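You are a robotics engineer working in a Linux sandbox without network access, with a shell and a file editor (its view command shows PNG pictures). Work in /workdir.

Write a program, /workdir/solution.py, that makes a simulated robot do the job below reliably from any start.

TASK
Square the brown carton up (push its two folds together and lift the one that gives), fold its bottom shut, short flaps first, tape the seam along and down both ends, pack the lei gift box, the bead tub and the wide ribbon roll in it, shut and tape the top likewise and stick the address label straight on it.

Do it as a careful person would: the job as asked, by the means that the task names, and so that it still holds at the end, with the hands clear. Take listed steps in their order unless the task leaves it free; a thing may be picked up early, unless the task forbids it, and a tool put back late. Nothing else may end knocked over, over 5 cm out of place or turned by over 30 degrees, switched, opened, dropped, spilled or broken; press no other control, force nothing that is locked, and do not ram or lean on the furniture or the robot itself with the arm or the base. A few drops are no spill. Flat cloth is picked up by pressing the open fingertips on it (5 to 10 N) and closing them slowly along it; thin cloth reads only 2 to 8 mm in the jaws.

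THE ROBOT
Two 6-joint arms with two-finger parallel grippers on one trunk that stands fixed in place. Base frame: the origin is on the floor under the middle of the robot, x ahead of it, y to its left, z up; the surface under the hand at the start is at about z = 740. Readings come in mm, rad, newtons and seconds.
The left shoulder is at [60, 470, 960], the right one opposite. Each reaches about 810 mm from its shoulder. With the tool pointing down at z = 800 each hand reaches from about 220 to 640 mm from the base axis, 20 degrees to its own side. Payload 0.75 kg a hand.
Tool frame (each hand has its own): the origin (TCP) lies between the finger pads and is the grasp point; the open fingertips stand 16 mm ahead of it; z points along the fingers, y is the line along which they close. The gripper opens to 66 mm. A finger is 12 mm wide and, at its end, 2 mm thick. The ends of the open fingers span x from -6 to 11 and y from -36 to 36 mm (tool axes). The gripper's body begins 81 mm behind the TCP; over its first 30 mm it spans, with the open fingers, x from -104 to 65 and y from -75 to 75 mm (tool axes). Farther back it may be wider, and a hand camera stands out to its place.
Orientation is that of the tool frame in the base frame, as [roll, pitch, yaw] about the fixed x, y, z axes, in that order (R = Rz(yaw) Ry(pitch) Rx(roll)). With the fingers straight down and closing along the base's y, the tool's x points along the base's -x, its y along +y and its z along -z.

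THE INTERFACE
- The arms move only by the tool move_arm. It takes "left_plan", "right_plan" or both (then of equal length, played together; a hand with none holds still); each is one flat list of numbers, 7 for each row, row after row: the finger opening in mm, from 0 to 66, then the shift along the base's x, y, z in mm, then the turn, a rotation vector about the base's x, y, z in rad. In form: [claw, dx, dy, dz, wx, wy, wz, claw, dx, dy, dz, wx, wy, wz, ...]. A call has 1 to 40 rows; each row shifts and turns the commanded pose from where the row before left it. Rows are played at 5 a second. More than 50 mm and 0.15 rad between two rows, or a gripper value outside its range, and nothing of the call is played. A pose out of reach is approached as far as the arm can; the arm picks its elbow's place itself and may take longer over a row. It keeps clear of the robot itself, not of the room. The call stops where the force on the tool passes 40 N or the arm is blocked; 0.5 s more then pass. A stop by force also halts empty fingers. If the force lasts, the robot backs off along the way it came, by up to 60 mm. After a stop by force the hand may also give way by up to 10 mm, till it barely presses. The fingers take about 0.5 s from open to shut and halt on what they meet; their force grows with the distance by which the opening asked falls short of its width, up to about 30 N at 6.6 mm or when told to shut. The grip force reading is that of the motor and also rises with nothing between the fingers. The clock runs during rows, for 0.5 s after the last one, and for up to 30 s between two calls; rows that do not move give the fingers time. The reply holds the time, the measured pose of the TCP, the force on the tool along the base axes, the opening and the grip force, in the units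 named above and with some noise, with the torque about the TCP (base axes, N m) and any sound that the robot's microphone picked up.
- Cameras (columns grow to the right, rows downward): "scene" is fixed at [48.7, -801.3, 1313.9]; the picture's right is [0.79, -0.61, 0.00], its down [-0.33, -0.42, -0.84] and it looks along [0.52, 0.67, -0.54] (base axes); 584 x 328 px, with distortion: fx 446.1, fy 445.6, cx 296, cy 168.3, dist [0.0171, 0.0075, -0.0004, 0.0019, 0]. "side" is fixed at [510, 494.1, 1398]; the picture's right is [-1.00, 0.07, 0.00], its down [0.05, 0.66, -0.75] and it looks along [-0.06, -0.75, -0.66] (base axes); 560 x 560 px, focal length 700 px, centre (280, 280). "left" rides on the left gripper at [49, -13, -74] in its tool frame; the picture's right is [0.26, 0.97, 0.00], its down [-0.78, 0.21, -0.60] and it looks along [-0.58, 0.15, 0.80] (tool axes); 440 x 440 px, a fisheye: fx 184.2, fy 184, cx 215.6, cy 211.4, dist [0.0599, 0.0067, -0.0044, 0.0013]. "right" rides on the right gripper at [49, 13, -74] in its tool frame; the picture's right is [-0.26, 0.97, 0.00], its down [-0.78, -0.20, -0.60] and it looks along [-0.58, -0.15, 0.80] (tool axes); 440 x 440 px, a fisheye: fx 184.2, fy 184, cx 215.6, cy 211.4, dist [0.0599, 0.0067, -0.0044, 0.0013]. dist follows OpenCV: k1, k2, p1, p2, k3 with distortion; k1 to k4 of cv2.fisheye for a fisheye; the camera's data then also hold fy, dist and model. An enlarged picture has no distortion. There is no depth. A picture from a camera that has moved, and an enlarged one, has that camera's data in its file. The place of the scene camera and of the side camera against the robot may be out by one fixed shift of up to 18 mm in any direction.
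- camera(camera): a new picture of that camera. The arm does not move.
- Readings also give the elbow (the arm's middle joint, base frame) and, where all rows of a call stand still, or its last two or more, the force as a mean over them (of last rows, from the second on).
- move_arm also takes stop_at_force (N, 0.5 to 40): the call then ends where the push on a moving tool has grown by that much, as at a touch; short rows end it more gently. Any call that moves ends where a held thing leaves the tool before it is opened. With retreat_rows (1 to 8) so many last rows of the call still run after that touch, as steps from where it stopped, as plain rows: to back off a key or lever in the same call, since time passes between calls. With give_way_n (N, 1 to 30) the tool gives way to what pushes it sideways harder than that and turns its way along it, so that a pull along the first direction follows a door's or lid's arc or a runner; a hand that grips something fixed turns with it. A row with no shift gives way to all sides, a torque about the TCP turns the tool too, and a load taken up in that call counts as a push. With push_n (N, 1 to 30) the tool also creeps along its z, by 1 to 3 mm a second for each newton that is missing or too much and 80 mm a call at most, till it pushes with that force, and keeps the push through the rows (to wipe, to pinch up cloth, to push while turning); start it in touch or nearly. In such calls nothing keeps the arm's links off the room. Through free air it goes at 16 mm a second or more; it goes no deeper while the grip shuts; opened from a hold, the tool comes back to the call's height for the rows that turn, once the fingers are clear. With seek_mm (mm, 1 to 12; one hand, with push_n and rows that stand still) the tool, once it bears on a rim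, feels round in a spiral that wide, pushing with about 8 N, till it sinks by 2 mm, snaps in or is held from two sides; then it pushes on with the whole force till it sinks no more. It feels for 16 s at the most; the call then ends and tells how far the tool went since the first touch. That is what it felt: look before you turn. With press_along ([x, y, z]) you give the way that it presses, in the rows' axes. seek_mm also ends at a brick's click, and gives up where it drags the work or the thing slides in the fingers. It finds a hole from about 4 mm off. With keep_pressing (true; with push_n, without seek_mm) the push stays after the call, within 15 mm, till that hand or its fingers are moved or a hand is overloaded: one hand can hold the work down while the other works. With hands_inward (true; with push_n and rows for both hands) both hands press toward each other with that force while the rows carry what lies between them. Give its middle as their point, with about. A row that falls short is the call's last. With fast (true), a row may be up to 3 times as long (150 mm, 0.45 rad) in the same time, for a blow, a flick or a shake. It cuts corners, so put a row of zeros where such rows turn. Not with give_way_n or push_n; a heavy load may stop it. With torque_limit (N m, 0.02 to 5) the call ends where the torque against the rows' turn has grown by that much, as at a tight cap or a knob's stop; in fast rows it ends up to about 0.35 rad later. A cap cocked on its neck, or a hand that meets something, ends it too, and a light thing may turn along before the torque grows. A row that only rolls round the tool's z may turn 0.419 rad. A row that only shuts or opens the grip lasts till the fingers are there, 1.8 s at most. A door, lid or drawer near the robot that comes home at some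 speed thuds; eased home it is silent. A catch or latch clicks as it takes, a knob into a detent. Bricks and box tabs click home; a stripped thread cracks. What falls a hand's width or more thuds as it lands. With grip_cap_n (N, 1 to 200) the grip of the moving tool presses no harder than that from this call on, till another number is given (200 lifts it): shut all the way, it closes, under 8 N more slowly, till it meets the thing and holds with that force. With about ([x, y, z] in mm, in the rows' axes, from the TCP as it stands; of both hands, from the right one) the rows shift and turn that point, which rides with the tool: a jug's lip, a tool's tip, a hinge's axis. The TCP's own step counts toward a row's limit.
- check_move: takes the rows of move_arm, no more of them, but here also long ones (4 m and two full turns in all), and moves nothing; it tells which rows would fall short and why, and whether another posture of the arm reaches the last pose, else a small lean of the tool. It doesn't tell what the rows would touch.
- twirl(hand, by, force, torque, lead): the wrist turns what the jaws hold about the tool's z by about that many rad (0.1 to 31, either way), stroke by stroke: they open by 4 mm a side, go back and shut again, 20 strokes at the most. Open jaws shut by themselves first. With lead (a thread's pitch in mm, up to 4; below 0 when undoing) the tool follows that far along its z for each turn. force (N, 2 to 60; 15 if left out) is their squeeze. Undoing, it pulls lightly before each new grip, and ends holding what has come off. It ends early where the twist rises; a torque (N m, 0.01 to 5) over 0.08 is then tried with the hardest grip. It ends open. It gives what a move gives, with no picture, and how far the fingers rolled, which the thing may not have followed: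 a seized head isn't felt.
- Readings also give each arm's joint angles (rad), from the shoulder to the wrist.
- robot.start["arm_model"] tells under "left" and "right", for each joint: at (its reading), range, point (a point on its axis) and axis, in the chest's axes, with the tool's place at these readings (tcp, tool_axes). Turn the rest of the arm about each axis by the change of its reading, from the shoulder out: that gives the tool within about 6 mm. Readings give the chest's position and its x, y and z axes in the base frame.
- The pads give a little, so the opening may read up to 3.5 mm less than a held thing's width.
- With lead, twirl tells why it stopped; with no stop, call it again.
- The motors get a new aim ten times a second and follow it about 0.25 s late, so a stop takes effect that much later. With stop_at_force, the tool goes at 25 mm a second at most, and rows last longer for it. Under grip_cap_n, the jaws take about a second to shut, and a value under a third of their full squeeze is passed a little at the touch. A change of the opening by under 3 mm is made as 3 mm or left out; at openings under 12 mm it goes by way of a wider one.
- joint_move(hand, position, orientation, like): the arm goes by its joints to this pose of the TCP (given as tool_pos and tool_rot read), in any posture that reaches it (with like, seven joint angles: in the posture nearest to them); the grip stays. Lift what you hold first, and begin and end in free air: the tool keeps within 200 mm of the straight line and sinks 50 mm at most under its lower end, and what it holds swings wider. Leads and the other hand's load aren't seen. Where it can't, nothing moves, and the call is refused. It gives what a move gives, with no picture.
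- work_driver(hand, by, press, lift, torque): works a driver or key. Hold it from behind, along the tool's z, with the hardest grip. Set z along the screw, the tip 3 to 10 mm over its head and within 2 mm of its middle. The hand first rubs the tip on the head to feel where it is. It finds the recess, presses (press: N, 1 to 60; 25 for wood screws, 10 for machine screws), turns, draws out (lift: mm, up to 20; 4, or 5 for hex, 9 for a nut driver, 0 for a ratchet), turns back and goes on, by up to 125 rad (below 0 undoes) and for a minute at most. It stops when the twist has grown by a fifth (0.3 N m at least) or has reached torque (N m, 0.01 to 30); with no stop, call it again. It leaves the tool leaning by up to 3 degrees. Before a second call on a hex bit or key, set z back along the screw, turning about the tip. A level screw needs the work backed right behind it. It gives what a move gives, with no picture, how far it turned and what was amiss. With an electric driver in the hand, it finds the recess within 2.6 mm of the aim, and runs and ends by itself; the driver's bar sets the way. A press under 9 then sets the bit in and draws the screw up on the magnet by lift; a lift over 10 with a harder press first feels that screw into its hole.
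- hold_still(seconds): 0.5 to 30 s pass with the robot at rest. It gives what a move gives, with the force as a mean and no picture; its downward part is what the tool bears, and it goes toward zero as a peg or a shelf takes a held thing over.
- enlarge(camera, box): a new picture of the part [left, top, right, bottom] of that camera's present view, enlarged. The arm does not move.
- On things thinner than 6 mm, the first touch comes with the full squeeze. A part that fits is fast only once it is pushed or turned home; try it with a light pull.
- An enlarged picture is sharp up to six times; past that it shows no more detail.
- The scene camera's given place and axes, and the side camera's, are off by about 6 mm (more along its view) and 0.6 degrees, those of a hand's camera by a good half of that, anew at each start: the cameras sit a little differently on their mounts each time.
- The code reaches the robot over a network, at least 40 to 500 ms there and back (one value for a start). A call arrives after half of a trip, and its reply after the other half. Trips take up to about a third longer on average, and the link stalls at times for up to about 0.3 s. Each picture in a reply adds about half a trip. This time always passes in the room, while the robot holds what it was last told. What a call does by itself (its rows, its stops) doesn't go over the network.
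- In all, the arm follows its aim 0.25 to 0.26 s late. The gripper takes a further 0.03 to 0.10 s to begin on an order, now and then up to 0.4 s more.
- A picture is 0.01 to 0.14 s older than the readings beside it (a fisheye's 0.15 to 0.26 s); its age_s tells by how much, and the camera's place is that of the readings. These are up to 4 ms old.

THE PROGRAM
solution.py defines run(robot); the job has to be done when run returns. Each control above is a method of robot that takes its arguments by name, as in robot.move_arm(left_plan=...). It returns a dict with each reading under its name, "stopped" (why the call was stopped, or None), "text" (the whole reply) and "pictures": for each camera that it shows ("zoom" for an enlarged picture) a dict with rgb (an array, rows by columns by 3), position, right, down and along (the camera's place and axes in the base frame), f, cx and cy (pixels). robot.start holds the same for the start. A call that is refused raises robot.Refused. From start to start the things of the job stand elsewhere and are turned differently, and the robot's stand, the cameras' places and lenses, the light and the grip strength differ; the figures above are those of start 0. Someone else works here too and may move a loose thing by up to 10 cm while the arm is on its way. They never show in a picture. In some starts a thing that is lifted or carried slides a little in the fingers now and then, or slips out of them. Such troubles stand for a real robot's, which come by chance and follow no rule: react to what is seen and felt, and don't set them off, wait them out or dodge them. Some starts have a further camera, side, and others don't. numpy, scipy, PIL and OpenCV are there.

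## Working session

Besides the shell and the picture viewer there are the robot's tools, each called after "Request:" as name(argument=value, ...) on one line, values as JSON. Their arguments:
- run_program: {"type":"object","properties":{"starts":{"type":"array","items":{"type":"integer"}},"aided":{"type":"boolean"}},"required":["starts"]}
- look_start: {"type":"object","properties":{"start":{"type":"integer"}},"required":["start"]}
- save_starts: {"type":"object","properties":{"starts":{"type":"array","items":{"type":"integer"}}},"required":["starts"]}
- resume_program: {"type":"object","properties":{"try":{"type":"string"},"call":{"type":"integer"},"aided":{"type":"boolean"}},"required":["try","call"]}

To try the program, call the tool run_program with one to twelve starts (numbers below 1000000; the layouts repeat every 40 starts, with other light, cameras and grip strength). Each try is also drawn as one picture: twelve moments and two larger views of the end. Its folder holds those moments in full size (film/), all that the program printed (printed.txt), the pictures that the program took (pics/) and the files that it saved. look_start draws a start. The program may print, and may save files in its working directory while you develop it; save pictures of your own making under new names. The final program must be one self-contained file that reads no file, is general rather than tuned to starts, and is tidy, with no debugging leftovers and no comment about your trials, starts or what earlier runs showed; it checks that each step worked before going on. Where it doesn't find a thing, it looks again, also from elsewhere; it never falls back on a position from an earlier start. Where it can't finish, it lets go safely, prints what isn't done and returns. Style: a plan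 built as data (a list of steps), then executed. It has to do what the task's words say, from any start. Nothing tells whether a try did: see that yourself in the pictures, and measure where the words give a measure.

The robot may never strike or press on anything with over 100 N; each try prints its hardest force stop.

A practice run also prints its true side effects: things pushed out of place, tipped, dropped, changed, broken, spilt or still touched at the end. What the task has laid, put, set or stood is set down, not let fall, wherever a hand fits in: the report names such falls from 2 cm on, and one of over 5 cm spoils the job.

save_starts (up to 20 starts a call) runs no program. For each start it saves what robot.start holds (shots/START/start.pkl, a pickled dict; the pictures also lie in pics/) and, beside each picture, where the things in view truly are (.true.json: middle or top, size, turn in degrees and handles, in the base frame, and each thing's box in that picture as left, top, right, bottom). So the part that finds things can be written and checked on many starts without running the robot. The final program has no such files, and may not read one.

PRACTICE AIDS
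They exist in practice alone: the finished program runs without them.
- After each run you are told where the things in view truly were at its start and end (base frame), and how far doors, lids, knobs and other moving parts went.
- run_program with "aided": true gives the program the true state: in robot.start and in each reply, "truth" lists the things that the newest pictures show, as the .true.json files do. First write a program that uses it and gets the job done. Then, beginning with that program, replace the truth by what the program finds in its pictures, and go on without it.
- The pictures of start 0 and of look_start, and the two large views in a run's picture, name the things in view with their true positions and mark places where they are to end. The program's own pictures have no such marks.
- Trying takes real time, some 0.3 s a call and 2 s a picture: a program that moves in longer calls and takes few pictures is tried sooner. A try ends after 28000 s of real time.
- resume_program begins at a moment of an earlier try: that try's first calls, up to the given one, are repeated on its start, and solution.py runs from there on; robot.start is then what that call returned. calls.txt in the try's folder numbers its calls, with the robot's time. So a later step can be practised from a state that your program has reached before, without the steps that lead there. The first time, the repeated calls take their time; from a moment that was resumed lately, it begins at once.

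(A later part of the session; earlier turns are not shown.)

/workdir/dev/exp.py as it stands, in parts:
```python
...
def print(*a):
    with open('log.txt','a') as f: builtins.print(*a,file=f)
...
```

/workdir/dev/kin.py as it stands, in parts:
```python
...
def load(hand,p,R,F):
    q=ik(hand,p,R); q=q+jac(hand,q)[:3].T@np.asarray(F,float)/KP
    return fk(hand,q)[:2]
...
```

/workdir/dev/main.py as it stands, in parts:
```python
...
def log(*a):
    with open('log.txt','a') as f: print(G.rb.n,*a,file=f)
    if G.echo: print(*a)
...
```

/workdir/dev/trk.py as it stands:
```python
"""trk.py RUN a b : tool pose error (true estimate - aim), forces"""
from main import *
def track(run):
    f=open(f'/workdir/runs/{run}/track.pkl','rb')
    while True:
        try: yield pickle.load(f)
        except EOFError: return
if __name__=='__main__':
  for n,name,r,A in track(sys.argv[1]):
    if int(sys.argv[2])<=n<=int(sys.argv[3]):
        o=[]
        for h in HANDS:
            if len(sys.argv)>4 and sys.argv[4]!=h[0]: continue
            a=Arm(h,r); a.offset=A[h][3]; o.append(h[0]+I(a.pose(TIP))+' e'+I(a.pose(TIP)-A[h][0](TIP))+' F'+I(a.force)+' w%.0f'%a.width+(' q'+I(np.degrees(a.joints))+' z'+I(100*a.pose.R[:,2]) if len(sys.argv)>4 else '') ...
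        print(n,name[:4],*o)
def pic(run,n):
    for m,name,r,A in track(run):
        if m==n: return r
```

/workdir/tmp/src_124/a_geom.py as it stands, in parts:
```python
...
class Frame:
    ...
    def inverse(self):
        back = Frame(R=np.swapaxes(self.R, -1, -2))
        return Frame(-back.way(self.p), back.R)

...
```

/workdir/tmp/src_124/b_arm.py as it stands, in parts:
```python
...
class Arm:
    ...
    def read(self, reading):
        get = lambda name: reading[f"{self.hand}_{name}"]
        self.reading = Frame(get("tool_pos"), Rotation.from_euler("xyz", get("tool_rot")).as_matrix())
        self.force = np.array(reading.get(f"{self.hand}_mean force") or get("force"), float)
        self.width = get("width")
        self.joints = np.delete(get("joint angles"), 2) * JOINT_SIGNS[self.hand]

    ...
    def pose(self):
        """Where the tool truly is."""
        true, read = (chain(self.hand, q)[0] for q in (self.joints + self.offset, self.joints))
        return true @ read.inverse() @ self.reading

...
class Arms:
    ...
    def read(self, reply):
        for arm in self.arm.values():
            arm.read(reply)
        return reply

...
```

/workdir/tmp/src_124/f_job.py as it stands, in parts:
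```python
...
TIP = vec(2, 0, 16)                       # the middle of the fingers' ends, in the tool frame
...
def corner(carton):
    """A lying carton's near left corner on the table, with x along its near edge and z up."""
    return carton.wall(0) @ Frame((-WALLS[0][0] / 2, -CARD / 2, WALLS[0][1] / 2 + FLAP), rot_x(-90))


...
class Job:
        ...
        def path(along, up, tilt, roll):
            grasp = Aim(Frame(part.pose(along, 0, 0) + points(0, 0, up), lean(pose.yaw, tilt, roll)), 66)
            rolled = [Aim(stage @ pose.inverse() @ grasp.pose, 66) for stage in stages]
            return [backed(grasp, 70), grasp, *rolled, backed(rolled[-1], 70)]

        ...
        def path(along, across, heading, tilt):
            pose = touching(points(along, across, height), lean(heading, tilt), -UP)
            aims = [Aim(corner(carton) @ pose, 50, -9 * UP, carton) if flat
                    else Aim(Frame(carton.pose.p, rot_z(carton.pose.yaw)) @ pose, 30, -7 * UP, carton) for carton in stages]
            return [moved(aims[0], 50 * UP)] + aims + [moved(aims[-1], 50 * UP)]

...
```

```bash
cd /workdir && cat src/d_sight.py; cat tmp/full.py; cat dev/main.py; cat tmp/t35.py; cat tmp/t12.py
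```

```text
from c_room import *
import cv2

# ---------------------------------------------------------------- the hand cameras


class View:
    """A hand camera's picture, with the posture that it was taken in."""

    def __init__(self, picture, arm):
        self.rgb, self.hand, self.joints = picture["rgb"], arm.hand, arm.joints
        self.focal, self.centre = vec(picture["f"], picture["fy"]), vec(picture["cx"], picture["cy"])
        self.lens = np.r_[picture["dist"][::-1], 1]
        axes = Rotation.from_matrix(np.column_stack([picture[name] for name in ("right", "down", "along")]))
        self.mount = chain(arm.hand, arm.joints)[0].inverse() @ Frame(picture["position"], axes.as_matrix())
        self.place(arm)

    def place(self, arm):
        self.pose = chain(arm.hand, self.joints + arm.offset)[0] @ self.mount @ arm.camera_error

    def pixels(self, at):
        own = (at - self.pose.p) @ self.pose.R
        off = length(own[..., :2]) + 1e-9
        angle = np.minimum(np.arctan2(off, own[..., 2]), 2)
        return self.centre + self.focal * own[..., :2] * (angle * np.polyval(self.lens, angle ** 2) / off)[..., None]

    def rays(self, pixels):
        """The directions of pixels, in the camera's axes."""
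        flat = (pixels - self.centre) / self.focal
        angle = off = length(flat)[..., None] + 1e-9
        for _ in range(10):
            angle = off / np.polyval(self.lens, angle ** 2)
        return np.concatenate([flat * np.sin(angle) / off, np.cos(angle)], -1)

    def sample(self, image, at):
        return cv2.remap(image, np.float32(self.pixels(at)), None, cv2.INTER_LINEAR)


def past_the_hand(views, hand):
    """The pixels of a camera that its own open hand does not hide."""
    brightest = np.percentile([view.rgb[..., 1] for view in views if view.hand == hand], 85, axis=0)
    return cv2.erode(np.uint8(brightest > 0.55 * np.percentile(brightest, 90)), np.ones((9, 9)))


def matched_rays(views):
    """For every detail that two views share: the views' numbers, and its direction in each."""
    sift, features, matches = cv2.SIFT_create(700, contrastThreshold=0.015, enable_precise_upscale=True), [], []
    clear = {hand: past_the_hand(views, hand) for hand in HANDS}
    for i, view in enumerate(views):
        keys, looks = sift.detectAndCompute(cv2.cvtColor(view.rgb, cv2.COLOR_RGB2GRAY), clear[view.hand])
        if len(keys) < 8:
            continue
        rays, looks = view.rays(np.array([key.pt for key in keys])), np.sqrt(looks / looks.sum(1, keepdims=True))
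        for j, other_rays, other_looks in features:
            unlike = 1 - looks @ other_looks.T
            nearest, (first, second) = unlike.argmin(1), np.partition(unlike, 1)[:, :2].T
            sure = (first < 0.64 * second) & (unlike.argmin(0)[nearest] == np.arange(len(nearest)))
            if sure.sum() >= 8:
                matches.append((np.full(sure.sum(), i), np.full(sure.sum(), j), rays[sure], other_rays[nearest[sure]]))
        features.append((i, rays, looks))
    if len(matches) < len(views):
        raise Trouble("the cameras show too few details")
    return [np.concatenate(column) for column in zip(*matches)]


def calibrate(arms, views):
    """Find the joints' offsets and the cameras' seats with which the rays to shared details meet."""
    first, second, first_rays, second_rays = matched_rays(views)
    likely = np.r_[np.full(6, 0.05), 3, 3, 7, np.full(3, 0.006)]
    numbers = {hand: [i for i, view in enumerate(views) if view.hand == hand] for hand in HANDS}
    joints, mounts = np.array([view.joints for view in views]), [view.mount for view in views]

    def misses(guess):
        cameras = Frame([mount.p for mount in mounts], [mount.R for mount in mounts])
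        for (hand, own), errors in zip(numbers.items(), guess.reshape(2, -1) * likely):
            arms[hand].offset, arms[hand].camera_error = errors[:6], Frame(errors[6:9], rot(errors[9:]))
            true = (chain(hand, joints[own] + errors[:6])[0] @ Frame(cameras.p[own], cameras.R[own])
                    @ arms[hand].camera_error)
            cameras.p[own], cameras.R[own] = true.p, true.R
        a, b = Frame(R=cameras.R[first]).way(first_rays), Frame(R=cameras.R[second]).way(second_rays)
        between = unit(cameras.p[second] - cameras.p[first] + 1e-6)
        planes = np.cross(between, a), np.cross(between, b)
        return (planes[0] * b).sum(1) / (length(np.hstack(planes)) + 1e-6)

    guess, pair = np.zeros(24), first * len(views) + second
    for scale in np.r_[np.geomspace(0.05, 0.002, 14), 0.002, 0.002]:
        miss = misses(guess)
        slopes = np.array([(misses(guess + 0.01 * step) - miss) / 0.01 for step in np.eye(24)])
        weight = 1 / (1 + (miss / scale) ** 2) ** 2
        weight *= (np.bincount(pair, weight) / np.maximum(np.bincount(pair), 12))[pair] / scale ** 2
        guess -= np.linalg.solve((slopes * weight) @ slopes.T + np.eye(24), slopes @ (weight * miss) + guess)
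    return np.sum(np.abs(misses(guess)) < 0.002)
import sys; sys.path.insert(0,'/workdir/dev')
import main
def run(robot): main.go(robot, see=True, until=99, patience=7)
"""runs the real plan with logging and checkpoints"""
import os
os.environ.setdefault('OPENBLAS_NUM_THREADS','1')
import sys,pickle,builtins,warnings,time,copy,traceback; sys.path.insert(0,'/workdir/src'); warnings.simplefilter('ignore')
from g_plan import *
import g_plan,b_arm
from PIL import Image
np.set_printoptions(precision=1,suppress=True,linewidth=200); cv2.setNumThreads(1)
G=type('G',(),dict(see=False,echo=False,job=None))
def I(v): return '('+','.join('%.0f'%(round(x)+0.) for x in np.ravel(v))+')'
def log(*a):
    with open('log.txt','a') as f: print(G.rb.n,*a,file=f)
    if G.echo: print(*a)
class Spy:
    def __init__(s,robot,n=0): s.rb=robot; s.start=robot.start; s.n=n; s.Refused=robot.Refused; s.T={}; s.r=robot.start; s.fresh=True
    def __getattr__(s,name):
        if name.startswith('__'): raise AttributeError(name)
        def f(**k):
            s.n+=1; r=getattr(s.rb,name)(**k)
            if 'truth' in r and r.get('pictures'):
                if s.fresh: s.T={}
                s.T.update({t['name']:t for t in r['truth']}); s.fresh=False
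            if 'left_tool_pos' in r and not r.get('pictures'):
                s.r=r; s.fresh=True
                with open('track.pkl','ab') as fh: pickle.dump((s.n,name,{k:v for k,v in r.items() if k not in('truth','text')},{h:(a.aim.pose,a.aim.push,a.aim.grip,a.offset,a.command,a.contact) for h,a in G.job.arms.arm.items()}),fh)
            if re.search('thud|crack',str(r.get('heard'))): log('SOUND',r['heard'])
            if r.get('stopped'): log('STOP',r['stopped'][:110])
            return r
        return f
NAMES={'gift box':'lei gift box','bead tub':'bead tub','ribbon roll':'wide ribbon roll','label':'address label','gun':'red tape gun'}
def flaps(T): return ' '.join(e[0].upper()+I([T.get(f'brown carton {w} {e} flap',{}).get('now',999) for w in ws]).replace('999','?') for e,ws in(('bottom',('front','right','back','left')),('top',('back','right','front','left'))))
def cerr(c,T):
    f=T.get('brown carton'); w=[T.get(f'brown carton {n} wall') for n in('left','right')]
    return ('err'+I([*min((c.wall(i).p-f['centre'] for i in(0,2)),key=length),wrap(c.pose.yaw-f['yaw'],180)]) if f else '')+' a'+I([x['now'] for x in w if x][:1])+' '+flaps(T)
def proj(c,P):
    Q=np.asarray(P,float)-c['position']; return vec(c['cx'],c['cy'])+c['f']*vec(Q@c['right'],Q@c['down'])/(Q@c['along'])
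def zoom(cam,P,half):
    c=G.cams[cam]; u,v=proj(c,P); h=c['f']*half/length(P-c['position']); W,H={'scene':(584,328),'side':(560,560)}[cam]; w=h*W/H; u=np.clip(u,w,W-w); v=np.clip(v,h,H-h)
    r=G.rb.enlarge(camera=cam,box=[max(0,int(u-w)),max(0,int(v-h)),min(W,int(u+w)),min(H,int(v+h))]); Image.fromarray(r['pictures']['zoom']['rgb']).save(f'p{G.rb.n:04d}.png')
def hook(kind,*a):
    T=G.rb.T; j=G.job
    if kind=='fit':
        views,model,q=a; out=[]
        for v,m in list(zip(views,silhouettes(views,*model)))[-3:]:
            im=v.rgb.copy(); im[cv2.dilate(m,np.ones((3,3)))>m]=(0,255,0); out.append(im)
        Image.fromarray(np.hstack(out)).save(f'f{G.rb.n:04d}.jpg',quality=88)
        pickle.dump(dict(views=[{k:x for k,x in v.__dict__.items() if k!='rgb'} for v in views],T=T,carton=j.carton,poses=j.eyes.poses),open(f'f{G.rb.n:04d}.pkl','wb'))
    elif kind=='locate':
        t=T.get(NAMES.get(a[0])); (a[1].R[2,2]>.5 or a[2]>.6) and log(' ',a[0],I(a[1].p[:2]),I(a[1].yaw)+I(10*a[1].R[2])*int(a[1].R[2,2]<.5),'q%.2f'%a[2],t and 'err'+I([*(a[1].p-t['centre']),wrap(a[1].yaw-t['yaw'],90)*(len(SHAPES[a[0]].yaws)>1),t['tilt']]))
    elif kind=='carton':
        c,q=a; e=cerr(c,T)
        log(' ',sys._getframe(3).f_code.co_name[:4],I([*c.pose.p[:2],c.pose.yaw]),'a%.0f'%c.angle,I(c.upper),'q%.2f'%q,e)
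    elif kind=='gun':
        t=T.get('red tape gun'); P=j.arms['right'].pose@a[0]; log('   held',I(a[0](ROLLER)),'q%.2f'%a[1],t and 'err'+I(P.p-t['centre'])+I(P(-94.5,-17,0)-t['handles'][0]))
    elif kind=='see':
        if G.see:
            zoom('side' if 'side' in G.cams else 'scene',j.carton.pose.p+30*UP,230 if 'side' in G.cams else 190); log('   see',cerr(j.carton,G.rb.T))
    elif kind=='trouble':
        log('TROUBLE',a[0],[f'{f.name}:{f.lineno}' for f in traceback.extract_tb(a[0].__traceback__)[1:]],getattr(j.room,'margins','') if 'room' in str(a[0]) else ''); G.troubles+=1
        if G.cams and j.carton: zoom('side' if 'side' in G.cams else 'scene',j.carton.pose.p+30*UP,260)
        if G.troubles>G.patience: raise KeyboardInterrupt
    else: log('  ',kind,*[I(x) if isinstance(x,np.ndarray) else round(x,1) if isinstance(x,float) else x for x in a])
b_arm.HOOK[0]=hook; g_plan.print=lambda *a:0
_init=View.__init__
def init(s,*a): _init(s,*a); s.n=G.rb.n if G.job else 0
View.__init__=init
_choose,_spot=Room.choose,Room.best_spot
def choose(s,hand,*a,**k):
    o=_choose(s,hand,*a,**k)
    if not G.spot and s.margins.min()<2: log('   tight',sys._getframe(1).f_code.co_name,hand,I(s.chosen),o[0].flip,I(s.margins))
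    return o
def spot(s,plan,*a):
    G.spot=True; t=time.process_time(); why={}
    def p(*x):
        try: plan(*x)
        except Trouble as e:
            f=[f for f in traceback.extract_tb(e.__traceback__) if 'f_job' in f.filename][-1]; why.setdefault(f'{f.name}:{f.lineno}'+(str(e)[4:6]+str(s.margins.argmin()) if 'arm' in str(e) else ''),[]).append((-round(s.strain),I(x))); raise
    try:
        try: o=_spot(s,p,*a)
        except Trouble: log({k:(len(v),max(v)) for k,v in why.items()}); raise
        s.strain=0; plan(*o); log('   spot',sys._getframe(1).f_code.co_name,I(o),'s%.1f %.0fs'%(s.strain,time.process_time()-t)); return o
    finally: G.spot=False
_way=Room.way
def way(s,hand,aim,others):
    for w,a in(('from',s.arms[hand].aim),('to',aim)):
        b=s.balls(hand,replace(a,grip=aim.grip)); b[:,3]=np.minimum(b[:,3],10); D={n:distances(b,k)+b[:,3] for n,k in dict(s.things,carton=s.carton.blocks() if s.carton else []).items() if k and n not in('table','robot','unseen')}
        D={n:(round(d.min()),int(d.argmin())) for n,d in D.items() if d.min()<17}
        if D: log('   near',w,hand,[f.name for f in traceback.extract_stack() if 'f_job' in f.filename][-2:],D)
    try: return _way(s,hand,aim,others)
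    except Trouble:
        for a in(s.arms[hand].aim,aim):
            b=s.balls(hand,replace(a,grip=aim.grip)); D={n:distances(b,k) for n,k in dict(s.things,carton=s.carton.blocks() if s.carton else []).items() if k}; D['arm']=distances(b,PLATFORM[1:],others)
            log('   noway',hand,I(a.pose.p),I(np.degrees(posture(hand,a.pose,a.flip)[0])),{n:(round(d.min()),int(d.argmin())) for n,d in D.items() if d.min()<15})
        raise
Room.way=way
Room.choose,Room.best_spot,G.spot=choose,spot,False
def save(k):
    j=G.job; rb=j.arms.robot; j.arms.robot=None; pickle.dump((k,j,G.cams),open(f'ck_{rb.n}.pkl','wb')); j.arms.robot=rb
def go(robot,frm=None,until=99,see=False,patience=6,job=None,first=0):
    G.see,G.patience,G.troubles=see,patience,0
    if frm:
        k,job,G.cams=pickle.load(open(f'/workdir/runs/{frm[0]}/ck_{frm[1]}.pkl','rb')); G.rb=job.arms.robot=Spy(robot,frm[1]); job.__dict__.setdefault('gun_place',job.eyes.poses['gun']); first=first or k
    else:
        G.rb=Spy(robot); job=job or Job(G.rb); job.arms.robot=G.rb
        G.cams={c:{k:v for k,v in p.items() if k!='rgb'} for c,p in robot.start.get('pictures',{}).items() if c in('side','scene')}
    G.job=job
    try:
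        for k in range(first,min(until,len(PLAN))):
            log('==',k,PLAN[k][0],'t%.0f'%G.rb.r['time'],time.strftime('%H:%M'))
            if not attempt(job,*PLAN[k]): log('GAVE UP'); return
            save(k+1)
        log('END t%.0f'%G.rb.r['time'],time.strftime('%H:%M'))
    except KeyboardInterrupt: log('ABORT')
    except Exception: log('CRASH',[f"{f.name}:{f.lineno}" for f in traceback.extract_tb(sys.exc_info()[2])],repr(sys.exc_info()[1]))
def ctx(robot,frm):
    G.see,G.patience,G.troubles=True,0,0
    G.k,job,G.cams=pickle.load(open(f'/workdir/runs/{frm[0]}/ck_{frm[1]}.pkl','rb')); G.rb=job.arms.robot=Spy(robot,frm[1]); job.__dict__.setdefault('gun_place',job.eyes.poses['gun']); G.job=job
    return job
def guarded(f):
    def g(robot):
        try: f(robot)
        except BaseException: log('CRASH',[f"{f.name}:{f.lineno}" for f in traceback.extract_tb(sys.exc_info()[2])],repr(sys.exc_info()[1]))
    return g
import sys,glob; sys.path.insert(0,'/workdir/dev')
from trk import *
np.set_printoptions(precision=0,suppress=True,linewidth=200)
hit=[];ok=[]
for d in sorted(glob.glob('/workdir/runs/12[0-4]_*')):
    run=os.path.basename(d)
    for n,name,r,A in track(run):
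        for h in HANDS:
            msg=str([r[k] for k in r if 'out of reach' in k and k.startswith(h)])
            j=np.delete(r[h+'_joint angles'],2)*JOINT_SIGNS[h]; w=r[h+'_width']
            if 'body' in msg:
                q=j-0.9*SAG*own_weight(*chain(h,j)); o=[]
                for qq in (j+A[h][3],q):
                    b=arm_balls(h,qq,w,grown=False); D=distances(b,PLATFORM); i=D.argmin(); o+=['%.0f'%D[i],i,b[i]]
                if not hit or hit[-1][0]!=run or n-hit[-1][1]>4: print(run,n,h,*o,'w%.0f'%w,np.degrees(j),'off',np.degrees(A[h][3]).round(1))
                hit.append((run,n))
            elif name=='move_arm' and not r['stopped']:
                q=posture(h,A[h][4],np.sign(j[4]))[0]; D=distances(arm_balls(h,q,w,grown=False),PLATFORM)
                if D.min()<30: ok.append((round(D.min()),int(D.argmin()),run,n,h))
for i in sorted({o[1] for o in ok}): print(i,[o[0] for o in sorted(ok) if o[1]==i][:12])
print(len(FINGER_BALLS)*2,len(BODY_BALLS)); print(BODY_BALLS[18:])
import sys,glob; sys.path.insert(0,'/workdir/dev')
from trk import *
def V(s): return np.array([float(x) for x in s.strip('()').split(',')])
def tapings(run):
    d=f'/workdir/runs/{run}'; TR={n:(r,A) for n,name,r,A in track(run)}; out=[]; box=None; cur=None
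    for l in open(d+'/log.txt'):
        w=l.split()
        if len(w)<3 or not w[0].isdigit(): continue
        n=int(w[0])
        if w[1]=='spot' and w[2]=='bring': c=V(w[3]); box=Frame((*c[:2],0),rot_z(c[2]))
        if w[1]=='width': cur=None
        if w[1]=='held':
            held=V(w[2]); r,A=TR[n-1]; a=Arm('right',r); a.offset=A['right'][3]
            if cur is None: cur=dict(run=run,n=n,F=r['right_finger_force'],h0=held,S=[]); out.append(cur)
        if w[1]=='roll':
            T=pickle.load(open(f'{d}/f{n:04d}.pkl','rb'))['T'].get('red tape gun')
            P=box.inverse()@a.pose; cur['S'].append(dict(n=n,at=tuple(V(w[2])),h=P(cur['h0'])[1],r=P(held)[1],held=held,P=P,T=T,box=box,w=a.width,F=box.inverse().way(a.force)))
    return out
if __name__=='__main__':
    ALL=[t for run in sys.argv[1:] for d in sorted(glob.glob(f'/workdir/runs/{run}_*')) for t in tapings(os.path.basename(d)) if t['S']]
    pickle.dump(ALL,open('/workdir/tmp/tapings.pkl','wb'))
    for t in sorted(ALL,key=lambda t:t['F']):
        last={s['at']:s for s in t['S']}
        print(t['run'][2:3],t['run'][9:],t['n'],'F%.0f'%t['F'],'n%d'%len(t['S']),' '.join('%d/%d'%(round(s['h']-s['r']),round(s['r'])) for k,s in last.items() if k in[(125,12),(125,44),(93,64),(30,64),(-20,64),(-103,64),(-133,40),(-125,40),(-125,4)]))
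    print(ALL[0]['S'][0]['T'])
```

```bash
cd /workdir && ls runs/124_start39 | grep -v "^f0\|^p0\|^ck_" ; head -c 1500 runs/124_start39/calls.txt; ls runs/124_start39/pics | head; cat step.sh; ./step.sh 124_start39 2 3 | head -90
```

```text
calls.txt
film
film.png
log.txt
pics
printed.txt
solution.py
track.pkl
1 5.6 s move_arm
2 6.7 s joint_move
3 7.8 s joint_move
4 9.2 s hold_still
5 9.6 s camera
6 10.2 s camera
7 14.2 s move_arm
8 15.5 s hold_still
9 15.9 s camera
10 16.4 s camera
11 20.3 s move_arm
12 21.6 s hold_still
13 22.0 s camera
14 22.5 s camera
15 30.4 s move_arm
16 31.8 s hold_still
17 32.3 s camera
18 32.8 s camera
19 42.0 s move_arm
20 45.5 s move_arm
21 46.9 s hold_still
22 47.3 s camera
23 47.8 s camera
24 56.4 s move_arm
25 57.8 s hold_still
26 58.1 s camera
27 58.7 s camera
28 64.6 s move_arm
29 66.0 s hold_still
30 66.4 s camera
31 67.0 s camera
32 70.3 s move_arm
33 71.8 s joint_move
34 73.5 s joint_move
35 77.6 s move_arm
36 83.5 s move_arm
37 85.0 s joint_move
38 91.0 s move_arm
39 92.3 s hold_still
40 92.7 s camera
41 93.3 s camera
42 102.4 s move_arm
43 104.7 s move_arm
44 106.0 s hold_still
45 106.4 s camera
46 107.0 s camera
47 116.2 s move_arm
48 119.0 s move_arm
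49 120.4 s hold_still
50 120.8 s camera
51 121.3 s camera
52 130.4 s move_arm
53 131.8 s hold_still
54 132.1 s camera
55 132.7 s camera
56 141.8 s move_arm
57 144.9 s move_arm
58 146.3 s hold_still
59 146.6 s camera
60 147.2 s camera
61 150.9 s move_arm
62 152.3 s hold_still
63 152.7 s camera
64 153.3 s camera
65 156.4 s move_arm
66 158.0 s joint_move
67 159.2 s joint_move
68 163.2 s move_arm
69 166.6 s move_arm
70 168.4 s joint_move
71 172.0 s move_arm
72 173.4 s hold_still
73 173.7 s camera
74 174.2 s camera
75 179.9 s move_arm
76 181.3 s hold_still
77 181.7 s camera
78 182.2 s camera
79 188.2 000_left.json
000_left.png
000_right.json
000_right.png
000_scene.json
000_scene.png
000_side.json
000_side.png
006_left.json
006_left.png
#!/bin/bash
# step.sh RUN_startS first last [exclude]
awk -v a=$2 -v b=$3 '/==/{s=$3} s>=a&&s<=b' runs/$1/log.txt | grep -Ev "${4:-^$}" | awk '/held/{h=$3; next} {print $0, h; h=""}' | sed -E "s/ +/ /g;s/ [BT]\([-01?,]*\)//g;s/q0\./q/;s/'//g" | cut -c1-170
110 == 2 square the carton up t268 17:47 
114 plac (409,-288,-106) a2 (0,0,0,0) q99 err(-1,0,0,-1) a(2) 
114 spot bring (409,-288,-106,0) s0.0 0s 
114 spot bring (430,-280,-102,1) s6.5 13s 
120 appr (409,-288,-106) a2 (0,0,0,0) q99 err(-1,0,0,-1) a(2) 
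127 plac (429,-282,-103) a2 (0,0,0,0) q99 err(0,0,0,-1) a(2) 
127 spot bring (429,-282,-103,0) s5.6 2s 
133 appr (429,-282,-103) a2 (0,0,0,0) q99 err(0,0,0,-1) a(2) 
140 pin 3.4 1.3 5 -1.0 0.2 
146 pin 3.4 1.3 7 3.6 3.1 
153 see err(-3,-1,0,0) a(62) B(-2,7,-1,6) 
159 plac (436,-277,-104) a25 (0,0,0,0) q97 err(-1,1,0,0) a(24) B(-1,-1,2,-1) 
159 tight inside_plan left (110,60,52,20) 1 (30,9,-3,-3) 
165 appr (438,-276,-104) a25 (0,0,0,0) q95 err(1,1,0,0) a(24) B(-1,-1,2,-1) 
169 see err(-23,-38,0,1) a(100) B(-1,20,6,1) 
174 see err(-31,-46,0,4) a(58) B(0,9,-3,2) 
178 plac (472,-201,-108) a60 (0,0,0,0) q96 err(0,-1,0,0) a(58) B(0,9,-3,2) 
178 TROUBLE the carton has not opened [square:447] 
188 plac (470,-202,-108) a60 (0,0,0,0) q97 err(-2,-2,0,0) a(58) B(0,9,-3,2) 
194 appr (474,-200,-106) a60 (0,0,0,0) q94 err(2,0,0,2) a(58) B(0,9,-3,2) 
198 see err(-1,0,0,0) a(93) B(0,56,2,8) 
205 see err(-2,0,0,-1) a(76) B(0,34,-7,1) stopped
206 astray left (-1,-1,2) True 
207 astray right (1,-1,0) True 
211 plac (478,-183,-108) a78 (0,0,0,0) q95 err(0,-2,0,-1) a(76) B(?,34,-7,1) 
211 == 3 stand it bottom up t520 17:54 
211 spot bring (360,-250,-60,1) s4.6 1s 
211 tight slide_plan right (44,-40,50,180) -1 (321,16,8,-2) 
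219 appr (479,-173,-107) a78 (0,0,0,0) q92 err(1,8,0,0) a(76) B(0,34,-7,1) 
221 TROUBLE the flap is not in the fingers [stand_on_end:502, bring:323, slide:296, pinch:158] 
227 near from right [stand_on_end] {carton: (12, 6)} 
235 plac (488,-179,-106) a77 (0,0,0,0) q95 err(0,1,0,1) a(78) B(0,34,-6,1) 
235 spot bring (360,-250,-60,1) s4.5 2s 
235 tight slide_plan right (44,-40,50,180) -1 (319,16,8,-1) 
242 appr (488,-171,-106) a77 (0,0,0,0) q92 err(1,9,0,1) a(78) B(0,34,-6,1) 
244 TROUBLE the flap is not in the fingers [stand_on_end:502, bring:323, slide:296, pinch:158] 
250 near from right [stand_on_end] {carton: (12, 6)} 
258 plac (494,-175,-105) a79 (0,0,0,0) q95 err(0,2,0,0) a(80) B(0,34,-4,1) 
258 spot bring (400,-250,-70,1) s2.3 3s 
266 appr (497,-167,-112) a79 (0,0,0,0) q89 err(5,10,0,-7) a(80) B(0,34,-4,1) 
268 TROUBLE the flap is not in the fingers [stand_on_end:502, bring:323, slide:296, pinch:158] 
274 near from right [stand_on_end] {carton: (15, 2)} 
282 plac (493,-176,-105) a80 (0,0,0,0) q94 err(0,1,0,0) a(80) B(0,34,-4,1) 
282 spot bring (400,-250,-70,1) s2.3 3s 
291 appr (495,-167,-105) a80 (0,0,0,0) q91 err(1,10,0,0) a(80) B(0,34,-4,1) 
293 TROUBLE the flap is not in the fingers [stand_on_end:502, bring:323, slide:296, pinch:158] 
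299 near from right [stand_on_end] {carton: (15, 2)} 
307 plac (492,-175,-105) a80 (0,0,0,0) q95 err(-2,2,0,0) a(80) B(0,34,-4,1) 
307 spot bring (400,-250,-70,1) s2.5 2s 
313 appr (493,-168,-111) a80 (0,0,0,0) q90 err(1,8,0,-6) a(80) B(0,34,-4,1) 
315 TROUBLE the flap is not in the fingers [stand_on_end:502, bring:323, slide:296, pinch:158] 
321 near from right [stand_on_end] {carton: (14, 2)} 
329 plac (494,-176,-105) a80 (0,0,0,0) q94 err(0,1,0,0) a(80) B(0,34,-4,1) 
329 spot bring (400,-275,-70,1) s2.7 2s 
329 tight slide_plan right (44,-40,50,180) -1 (312,12,6,-1) 
336 appr (494,-165,-103) a80 (0,0,0,0) q92 err(0,12,0,2) a(80) B(0,34,-4,1) 
338 TROUBLE the flap is not in the fingers [stand_on_end:502, bring:323, slide:296, pinch:158] 
344 near from right [stand_on_end] {carton: (13, 6)} 
352 plac (499,-174,-103) a82 (0,0,0,0) q95 err(1,-1,0,1) a(82) B(?,35,-3,1) 
352 spot bring (420,-250,-70,1) s2.3 3s 
360 appr (498,-164,-103) a82 (0,0,0,0) q92 err(-1,9,0,1) a(82) B(0,35,-3,1) 
362 TROUBLE the flap is not in the fingers [stand_on_end:502, bring:323, slide:296, pinch:158] 
363 ABORT 
```

View /workdir/runs/124_start39/p0169.png

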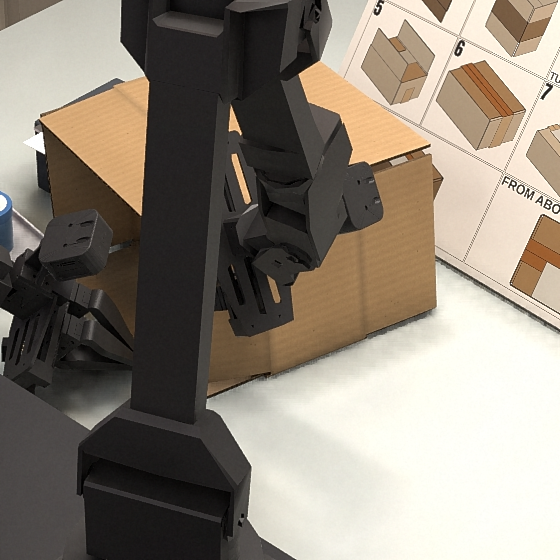

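```bash
cd /workdir && ls runs/124_start39/p0*; python3 dev/trk.py 124_start39 165 174; python3 dev/trk.py 124_start39 194 205; grep -h "see err" runs/12[2-4]_*/log.txt | head -0; for d in runs/12[2-4]_*; do echo -n "$(basename $d) "; ./step.sh $(basename $d) 2 2 | grep "see\|tight inside\|TROUB" | sed 's/^[0-9]* //;s/see err//;s/tight inside_plan left/T/' | tr '\n' '|'; echo; done
```

```text
runs/124_start39/p0153.png
runs/124_start39/p0169.png
runs/124_start39/p0174.png
runs/124_start39/p0179.png
runs/124_start39/p0198.png
runs/124_start39/p0205.png
runs/124_start39/p0222.png
runs/124_start39/p0245.png
runs/124_start39/p0269.png
runs/124_start39/p0294.png
runs/124_start39/p0316.png
runs/124_start39/p0339.png
runs/124_start39/p0363.png
166 move l(332,-186,750) e(-9,-2,-1) F(-2,4,3) w0 r(287,-442,809) e(0,-1,0) F(0,-1,1) w50
167 move l(332,-186,748) e(-9,-2,1) F(-4,7,18) w0 r(286,-442,809) e(-1,-1,0) F(0,-1,1) w50
168 move l(333,-185,748) e(-8,-2,1) F(-2,4,17) w0 r(347,-199,870) e(1,-4,1) F(-10,-11,12) w52
170 hold l(333,-186,748) e(-8,-2,1) F(-4,5,18) w0 r(350,-197,870) e(3,-2,2) F(-7,-8,9) w51
171 move l(333,-186,748) e(-8,-2,1) F(-4,6,19) w0 r(297,-394,904) e(-1,0,0) F(0,1,-3) w50
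172 move l(311,-176,754) e(-1,1,-1) F(2,-6,-4) w12 r(298,-394,905) e(0,0,0) F(0,1,-2) w50
173 move l(301,-174,943) e(-1,1,-2) F(1,-4,-2) w25 r(298,-394,905) e(0,0,0) F(1,0,-2) w50
195 move l(375,-131,753) e(2,0,2) F(-2,4,2) w0 r(318,-329,900) e(1,-1,1) F(0,0,1) w50
196 move l(375,-132,751) e(2,-1,3) F(0,0,16) w0 r(318,-329,900) e(1,-1,1) F(1,-1,2) w50
197 move l(374,-133,750) e(1,-2,3) F(1,-2,14) w0 r(377,-142,874) e(0,1,6) F(-10,-12,11) w51
199 hold l(374,-133,750) e(2,-2,3) F(0,0,16) w0 r(378,-141,875) e(1,2,7) F(-11,-12,11) w51
200 move l(374,-133,751) e(2,-2,4) F(0,2,4) w0 r(355,-195,892) e(41,142,-12) F(-1,1,0) w51
201 move l(374,-133,751) e(1,-2,4) F(2,0,15) w0 r(355,-195,892) e(41,142,-12) F(0,0,-1) w51
202 move l(374,-133,751) e(1,-2,4) F(-1,3,15) w0 r(313,-337,904) e(-1,0,0) F(1,0,-2) w50
203 move l(344,-124,759) e(0,-2,5) F(2,-4,-3) w12 r(314,-337,906) e(0,0,1) F(1,0,-2) w50
204 move l(337,-119,946) e(2,-1,2) F(0,-1,-3) w25 r(314,-337,906) e(0,0,1) F(0,0,-3) w50
122_start14 (0,-2,-1,0) a(55) B(-3,16,-8,9) |T (110,70,52,20) 1 (69,8,5,-1) |(3,0,-1,0) a(130) B(-3,8,-1,1) |(3,0,0,0) a(85) B(0,5,-1,1) |
122_start16 (0,-3,-3,-2) a(48) B(-4,13,-7,8) T(0,0,2,?) |T (110,70,52,20) 1 (76,20,6,-1) |(3,2,0,0) a(131) B(-1,4,-1,1) |(3,2,0,0) a(87) B(0,2,-1,1) |
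122_start17 TROUBLE a move ended early: stopped in row 14 (right hand): the force on the tool passed its limit at 40 N (the readings are from after the stop); the commanded pose |(0,-5,-3,-2) a(50) B(-3,20,-12,8) |T (110,70,52,20) 1 (79,15,6,-1) |(3,-2,-2,0) a(127) B(-6,12,-1,1) T(0,0,2,?) |(3,-2,0,0) a(82) B(0,8,-1,1) |
122_start18 (0,-2,-1,-1) a(55) B(-3,15,-7,9) |T (110,60,52,20) 1 (84,11,7,-4) |(1,0,-1,0) a(128) B(-3,7,-1,1) |(1,0,0,0) a(83) B(0,4,-1,1) |
122_start19 (-1,-5,-3,-2) a(49) B(-3,19,-12,8) |T (110,80,52,30) 1 (68,17,4,1) |(0,8,-3,1) a(129) B(-7,13,-1,1) |(0,8,0,1) a(85) B(0,8,-1,1) |
122_start21 (-11,-7,-3,-2) a(49) B(-3,17,-10,7) |T (110,70,52,20) 1 (78,14,6,-1) |(-7,1,-1,0) a(126) B(-3,9,-1,1) |(-7,1,0,0) a(80) B(0,6,-1,1) |
122_start22 (1,-2,-1,-1) a(55) B(-3,15,-7,9) |T (110,60,52,20) 1 (69,12,5,-4) |(0,9,-13,4) a(129) B(-4,9,-1,1) |(-1,9,0,4) a(84) B(0,4,-1,1) |
122_start23 (5,0,-1,-1) a(54) B(-3,?,-8,8) |T (110,70,52,20) 1 (51,15,2,-1) |(8,3,-1,1) a(128) B(-3,8,-1,1) |(8,3,0,1) a(83) B(0,6,-1,1) |
122_start24 (-1,-2,-2,-1) a(50) B(-2,19,-11,7) |T (110,80,52,30) 1 (82,14,7,1) |(6,2,-2,0) a(127) B(-6,12,-1,1) T(0,0,3,?) |(6,2,0,0) a(81) B(0,8,-1,1) |
122_start26 (2,-9,-3,-2) a(50) B(-4,16,-9,9) |T (110,80,52,30) 1 (93,25,9,1) |(6,-3,-1,0) a(128) B(-3,8,-1,1) |(6,-3,0,0) a(83) B(0,5,-1,1) |
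122_start28 (3,0,-4,-1) a(50) B(-3,18,-11,8) |T (110,70,52,20) 1 (80,14,6,-1) |(7,6,-1,2) a(127) B(-5,10,-1,1) T(?,0,2,?) |(7,6,0,2) a(80) B(0,7,-1,1) |
122_start29 (-6,-6,-2,-3) a(51) B(-4,17,-9,9) |T (110,70,52,20) 1 (89,22,9,-1) |(-2,-3,-1,0) a(128) B(-3,8,-1,1) |(-2,-3,0,0) a(82) B(0,6,-1,1) |
123_start10 TROUBLE the carton does not slide [square:439, bring:324] |(-14,-13,-3,0) a(48) B(-2,12,-7,6) |T (110,70,52,20) 1 (96,6,9,-1) |(3,6,-12,2) a(132) B(-5,9,0,-1) T(0,0,-2,?) |(2,8,0,2) a(90) B(0,2,0,-1) |
123_start15 (-8,-5,-3,-1) a(49) B(-3,15,-9,8) |T (110,80,52,30) 1 (78,9,5,1) |(3,9,-8,2) a(130) B(-5,10,-1,1) |(2,11,0,2) a(86) B(0,4,-1,1) |
123_start20 (2,-2,-1,-2) a(51) B(-3,18,-10,8) |T (110,70,52,20) 1 (106,15,10,-1) |(5,1,-2,1) a(127) B(-5,10,-1,1) T(0,0,2,?) |(5,1,0,1) a(81) B(0,7,-1,1) |
123_start25 (-8,-4,-5,-2) a(48) B(-4,17,-10,8) |T (110,80,52,30) 1 (92,12,8,1) |(2,5,-1,1) a(130) B(-4,8,-1,1) |(2,6,0,1) a(85) B(0,6,-1,1) |
123_start27 (1,-3,-1,-1) a(49) B(-2,19,-11,7) |T (110,80,52,30) 1 (94,22,9,1) |(7,2,-2,1) a(127) B(-6,12,-1,1) T(0,0,2,?) |(7,2,0,1) a(81) B(0,7,-1,1) |
123_start30 (5,-2,-1,0) a(53) B(-3,16,-8,8) |T (110,70,52,20) 1 (55,17,1,0) |(4,3,-1,1) a(129) B(-4,8,-1,1) |(4,3,0,1) a(84) B(0,5,-1,1) |
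123_start31 TROUBLE a move ended early: stopped in row 14 (right hand): the force on the tool passed its limit at 40 N (the readings are from after the stop); the commanded pose |(-4,-5,-3,-2) a(49) B(-3,?,-11,8) |T (110,80,52,30) 1 (63,16,4,1) |(4,-1,-1,0) a(128) B(-4,9,-1,1) T(0,0,2,?) |(3,0,0,0) a(83) B(0,6,-1,1) |
123_start32 (-1,-8,-3,-2) a(49) B(-3,19,-11,8) |T (110,80,52,30) 1 (86,21,7,1) |(4,-2,-1,0) a(130) B(-4,9,-1,1) T(0,0,2,?) |(4,-2,0,0) a(86) B(0,6,-1,1) |
123_start33 (-6,-2,-3,-2) a(49) B(-4,20,-12,9) |T (110,70,52,20) 1 (83,16,7,-1) |(-2,4,-2,1) a(129) B(-6,12,-1,1) T(0,0,2,?) |(-1,4,0,1) a(84) B(0,8,-1,1) |
123_start34 (-1,1,-1,-1) a(55) B(-3,14,-6,9) |T (110,70,52,20) 1 (50,15,1,-1) |(0,4,0,0) a(130) B(-1,4,-1,1) |(2,5,0,-1) a(84) B(0,2,-1,1) |
123_start35 (-3,0,-2,-2) a(49) B(-2,19,-12,7) |T (110,80,52,30) 1 (92,17,8,1) |(2,5,-2,1) a(126) B(-6,14,-1,1) T(0,0,2,?) |(2,6,0,0) a(80) B(0,8,-1,1) |
123_start8 (3,-2,-2,-1) a(50) B(-3,20,-12,8) |T (110,70,48,30) 1 (89,13,9,-3) |TROUBLE a move ended early: {left: "row 1 (row 1: the arm would meet the robots body; short by 36.0 mm and 0.0 rad)"} [square:443, overbend:421, move:212, play:229] |T (110,70,52,10) 1 (96,14,9,-4) |(8,3,-3,0) a(127) B(-7,14,-1,1) T(0,0,2,?) |(7,3,0,0) a(81) B(0,9,-1,1) |
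124_start36 (-10,-5,-3,-1) a(48) B(-3,18,-11,7) |T (110,80,52,30) 1 (95,7,9,1) |(-2,1,-1,0) a(129) B(-4,10,-1,1) T(0,0,2,?) |(-2,1,0,0) a(84) B(0,7,-1,1) |
124_start37 TROUBLE the fingertips find no hold on the cartons lower layer [square:441, prise:405] |(5,-2,-1,-1) a(56) B(-2,14,-6,8) |T (110,60,52,20) 1 (68,17,5,-3) |(5,1,0,2) a(129) B(-1,4,-1,1) |(5,1,0,2) a(84) B(0,2,-1,1) |
124_start38 TROUBLE a move ended early: stopped in row 11 (right hand): the force on the tool passed its limit at 44 N (the readings are from after the stop); the commanded pose |TROUBLE a move ended early: stopped in row 9 (right hand): the force on the tool passed its limit at 42 N (the readings are from after the stop); the commanded pose i|(0,-7,-2,-1) a(50) B(-3,18,-10,8) |T (110,80,52,30) 1 (92,19,8,1) |(6,-1,-1,1) a(127) B(-5,10,-1,1) T(0,0,2,?) |(6,0,0,0) a(81) B(0,7,-1,1) |
124_start39 (-3,-1,0,0) a(62) B(-2,7,-1,6) |T (110,60,52,20) 1 (30,9,-3,-3) |(-23,-38,0,1) a(100) B(-1,20,6,1) |(-31,-46,0,4) a(58) B(0,9,-3,2) |TROUBLE the carton has not opened [square:447] |(-1,0,0,0) a(93) B(0,56,2,8) |(-2,0,0,-1) a(76) B(0,34,-7,1) stopped|
124_start48 (2,-3,-2,-2) a(49) B(-3,20,-12,7) |T (110,70,48,30) 1 (90,13,9,-3) |TROUBLE a move ended early: {left: "row 1 (row 1: the arm would meet the robots body; short by 38.0 mm and 0.0 rad)"} [square:444, overbend:422, move:212, play:229] |T (110,70,48,30) 1 (88,14,9,-3) |TROUBLE a move ended early: {left: "row 1 (row 1: the arm would meet the robots body; short by 38.0 mm and 0.0 rad)"} [square:444, overbend:422, move:212, play:229] |T (110,70,48,30) 1 (89,13,9,-3) |TROUBLE a move ended early: {left: "row 1 (row 1: the arm would meet the robots body; short by 38.0 mm and 0.0 rad)"} [square:444, overbend:422, move:212, play:229] |T (110,70,52,10) 1 (96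,14,9,-5) |(7,3,-3,1) a(127) B(-6,13,-1,1) T(0,0,2,?) |(6,3,0,1) a(82) B(0,8,-1,1) |
124_start52 (-8,-5,-3,-1) a(49) B(-3,19,-11,8) |T (110,70,52,20) 1 (76,12,6,-1) |(-1,1,-2,1) a(129) B(-5,11,-1,1) T(?,0,2,?) |(-1,1,0,1) a(84) B(0,7,-1,1) |
124_start53 (3,-1,0,0) a(63) B(-2,7,-1,1) |T (65,70,52,20) 1 (37,12,-2,-1) |(1,3,0,0) a(130) B(-1,5,0,-1) |(1,3,0,0) a(86) B(0,2,0,-1) |
124_start56 (1,-2,-3,-2) a(50) B(-4,18,-11,9) |T (110,70,52,20) 1 (74,21,6,-1) |(5,2,-1,0) a(129) B(-4,10,-1,1) T(0,0,2,?) |(4,2,0,0) a(85) B(0,7,-1,1) |
124_start59 (-2,-7,-4,-1) a(48) B(-3,19,-11,8) |T (110,80,52,30) 1 (68,17,4,1) |(6,0,-2,0) a(128) B(-6,12,-1,1) T(?,0,2,?) |(6,0,0,0) a(83) B(0,7,-1,1) |
124_start60 (4,-5,-2,-2) a(50) B(-3,18,-11,7) |T (110,70,52,20) 1 (107,15,11,-1) |(6,0,-2,1) a(126) B(-6,12,-1,1) T(0,0,2,?) |(6,0,0,1) a(80) B(0,8,-1,1) |
124_start62 (1,-4,-1,-1) a(54) B(-3,16,-7,9) |T (110,70,52,20) 1 (60,19,3,-1) |(3,11,-17,5) a(130) B(-5,10,-1,1) |(12,11,0,4) a(86) B(1,4,-1,1) |
124_start70 (6,-1,-2,-1) a(54) B(-3,17,-8,9) |T (110,70,52,20) 1 (53,15,1,0) |(9,2,-1,1) a(129) B(-3,8,-1,1) |(9,2,0,1) a(84) B(0,5,-1,1) |
```

```bash
cd /workdir && cat dev/trk.py; cat > tmp/t36.py <<'E'
import sys,glob; sys.path.insert(0,'/workdir/dev')
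from trk import *
from f_job import corner,TIP
np.set_printoptions(precision=0,suppress=True,linewidth=200)
for d in sorted(glob.glob('/workdir/runs/12[2-4]_*')):
    run=os.path.basename(d); TR={n:(r,A) for n,name,r,A in track(run)}
    L=open(d+'/log.txt').read().split('\n'); s=False
    for l in L:
        w=l.split()
        if len(w)>2 and w[1]=='==': s=w[2]=='2'
        if s and len(w)>3 and w[1]=='appr' and int(w[3][1:])>9:
            n=int(w[0]); F=pickle.load(open(f'{d}/f{n:04d}.pkl','rb')); c=F['carton']
            if n+3 not in TR: continue
            o=[]
            for k in (1,2,3):
                if n+k not in TR: continue
                r,A=TR[n+k]; a=Arm('left',r); a.offset=A['left'][3]
                o+=[corner(c).inverse()(a.pose(TIP))]
            print(run[2:3],run[9:],*o,np.degrees(a.joints),w[6])
E
python3 tmp/t36.py
```

```text
"""trk.py RUN a b : tool pose error (true estimate - aim), forces"""
from main import *
def track(run):
    f=open(f'/workdir/runs/{run}/track.pkl','rb')
    while True:
        try: yield pickle.load(f)
        except EOFError: return
if __name__=='__main__':
  for n,name,r,A in track(sys.argv[1]):
    if int(sys.argv[2])<=n<=int(sys.argv[3]):
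        o=[]
        for h in HANDS:
            if len(sys.argv)>4 and sys.argv[4]!=h[0]: continue
            a=Arm(h,r); a.offset=A[h][3]; o.append(h[0]+I(a.pose(TIP))+' e'+I(a.pose(TIP)-A[h][0](TIP))+' F'+I(a.force)+' w%.0f'%a.width+(' q'+I(np.degrees(a.joints))+' z'+I(100*a.pose.R[:,2]) if len(sys.argv)>4 else ''))
        print(n,name[:4],*o)
def pic(run,n):
    for m,name,r,A in track(run):
        if m==n: return r
2 14 [110.  12.   9.] [110.  12.   7.] [111.  11.   7.] [-71.  58.  70.  79.  27. -83.] err(3,-1,0,1)
2 16 [110.  10.  10.] [111.  10.  10.] [111.  11.  10.] [-70.  57.  73.  73.  37. -86.] err(7,4,0,0)
2 17 [108.  11.   9.] [109.  12.   7.] [112.  10.   7.] [-72.  56.  74.  83.  32. -91.] err(4,-1,0,1)
2 18 [108.  11.  10.] [109.  11.   9.] [110.  11.   9.] [-73.  56.  76.  85.  29. -88.] err(4,3,0,1)
2 19 [113.   9.  13.] [113.  10.  12.] [113.  10.  12.] [-72.  58.  70.  76.  35. -75.] err(11,2,0,0)
2 21 [109.  11.  11.] [109.  11.   6.] [110.   9.   6.] [-73.  56.  73.  83.  30. -87.] err(-7,-2,0,1)
2 22 [110.  10.  13.] [109.  12.   7.] [110.   8.   7.] [-73.  58.  71.  78.  30. -87.] err(3,-1,0,0)
2 23 [108.  10.  10.] [109.  11.   7.] [109.  11.   8.] [-73.  61.  63.  72.  33. -74.] err(8,5,0,3)
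2 24 [106.  10.  11.] [107.  10.   9.] [107.  11.   9.] [-70.  55.  76.  85.  32. -75.] err(8,2,0,1)
2 26 [110.  10.  11.] [111.  10.   9.] [111.  10.   9.] [-70.  54.  80.  74.  45. -81.] err(8,-3,0,0)
2 28 [109.  12.  10.] [109.  11.   5.] [110.  11.   6.] [-74.  56.  74.  83.  32. -86.] err(9,6,0,3)
2 29 [109.  10.  11.] [109.  10.   7.] [110.  11.   7.] [-69.  54.  78.  77.  40. -91.] err(-1,-3,0,1)
3 10 [111.   9.  13.] [111.   9.   9.] [113.   8.   9.] [-72.  54.  81.  96.  23. -92.] err(1,-1,0,0)
3 15 [109.  12.  13.] [109.  12.  10.] [111.  11.  11.] [-66.  57.  74.  87.  25. -76.] err(5,2,0,1)
3 20 [110.  11.  17.] [109.  10.   5.] [109.  10.   6.] [ -72.   52.   84.   94.   33. -100.] err(6,1,0,2)
3 25 [112.  10.  13.] [112.  10.   7.] [112.  10.   7.] [-71.  54.  79.  86.  27. -84.] err(3,6,0,1)
3 27 [109.  11.  12.] [109.  11.   8.] [109.  11.   8.] [-71.  54.  80.  81.  39. -82.] err(7,1,0,1)
3 30 [113.   8.  12.] [114.   9.  12.] [114.   9.  12.] [-73.  61.  64.  74.  34. -74.] err(12,4,0,1)
3 31 [110.  12.  10.] [111.  11.   8.] [111.  11.   8.] [-69.  59.  68.  76.  34. -71.] err(3,-1,0,0)
3 32 [108.  12.  11.] [109.  13.  11.] [109.  13.  11.] [-73.  55.  77.  81.  39. -82.] err(8,0,0,1)
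3 33 [110.  11.  13.] [112.  10.  10.] [113.   9.  10.] [-71.  55.  76.  76.  31. -90.] err(2,7,0,2)
3 34 [111.  11.  12.] [110.  12.   7.] [110.  12.   7.] [-71.  62.  63.  73.  30. -76.] err(1,3,0,1)
3 35 [109.  10.   8.] [111.  11.   7.] [111.  11.   8.] [-71.  54.  78.  82.  35. -79.] err(5,5,0,1)
3 8 [108. -23.  52.] [108. -23.  52.] [108. -23.  52.] [-78.  45.  84.  74.  34. -68.] err(8,1,0,1)
3 8 [109. -22.  44.] [109. -22.  44.] [109. -21.  44.] [ -78.   46.   87.   87.   34. -101.] err(8,2,0,2)
4 36 [112.  10.  11.] [113.  10.   8.] [113.  10.   8.] [-65.  53.  81.  89.  23. -82.] err(0,1,0,1)
4 37 [112.  11.  15.] [109.   9.   4.] [109.  10.   4.] [-75.  58.  70.  80.  35. -83.] err(6,0,0,3)
4 38 [110.  10.  12.] [110.  10.   7.] [110.  10.   7.] [-72.  54.  79.  84.  37. -80.] err(7,0,0,3)
4 39 [114.   4.  10.] [114.   4.   8.] [114.   5.   8.] [-74.  66.  54.  62.  25. -59.] err(1,1,0,0)
4 39 [109.  14.  13.] [110.  15.  11.] [111.  14.  10.] [-70.  59.  67.  77.  24. -66.] err(2,0,0,2)
4 48 [111. -23.  55.] [111. -23.  55.] [111. -23.  55.] [-78.  45.  84.  74.  34. -69.] err(8,1,0,2)
4 48 [109. -23.  54.] [109. -23.  54.] [109. -23.  54.] [-78.  45.  84.  73.  34. -68.] err(9,3,0,3)
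4 48 [111. -23.  57.] [111. -23.  56.] [111. -22.  56.] [-78.  45.  84.  75.  34. -70.] err(8,1,0,2)
4 48 [109. -21.  43.] [109. -21.  43.] [109. -21.  43.] [ -78.   47.   86.   86.   35. -101.] err(9,3,0,3)
4 52 [109.  10.   9.] [109.  10.   7.] [112.   7.   7.] [-70.  56.  73.  81.  28. -84.] err(0,3,0,2)
4 53 [67. 10. 12.] [65. 10.  8.] [66. 10.  8.] [-75.  64.  57.  68.  28. -69.] err(6,0,0,0)
4 56 [108.  10.   8.] [109.  11.   7.] [111.   9.   7.] [-70.  57.  73.  72.  38. -87.] err(5,5,0,2)
4 59 [110.  11.  13.] [111.  11.  12.] [111.  11.  12.] [-71.  58.  70.  76.  34. -75.] err(11,1,0,1)
4 60 [110.  10.  12.] [108.   9.   5.] [110.   8.   5.] [ -72.   52.   84.   93.   33. -100.] err(6,0,0,2)
4 62 [110.  10.  10.] [111.  10.   8.] [114.   7.   8.] [-74.  60.  67.  74.  36. -87.] err(5,-1,0,1)
4 70 [110.  11.  13.] [112.  12.  12.] [112.  12.  13.] [-72.  61.  63.  74.  33. -73.] err(15,4,0,1)
```

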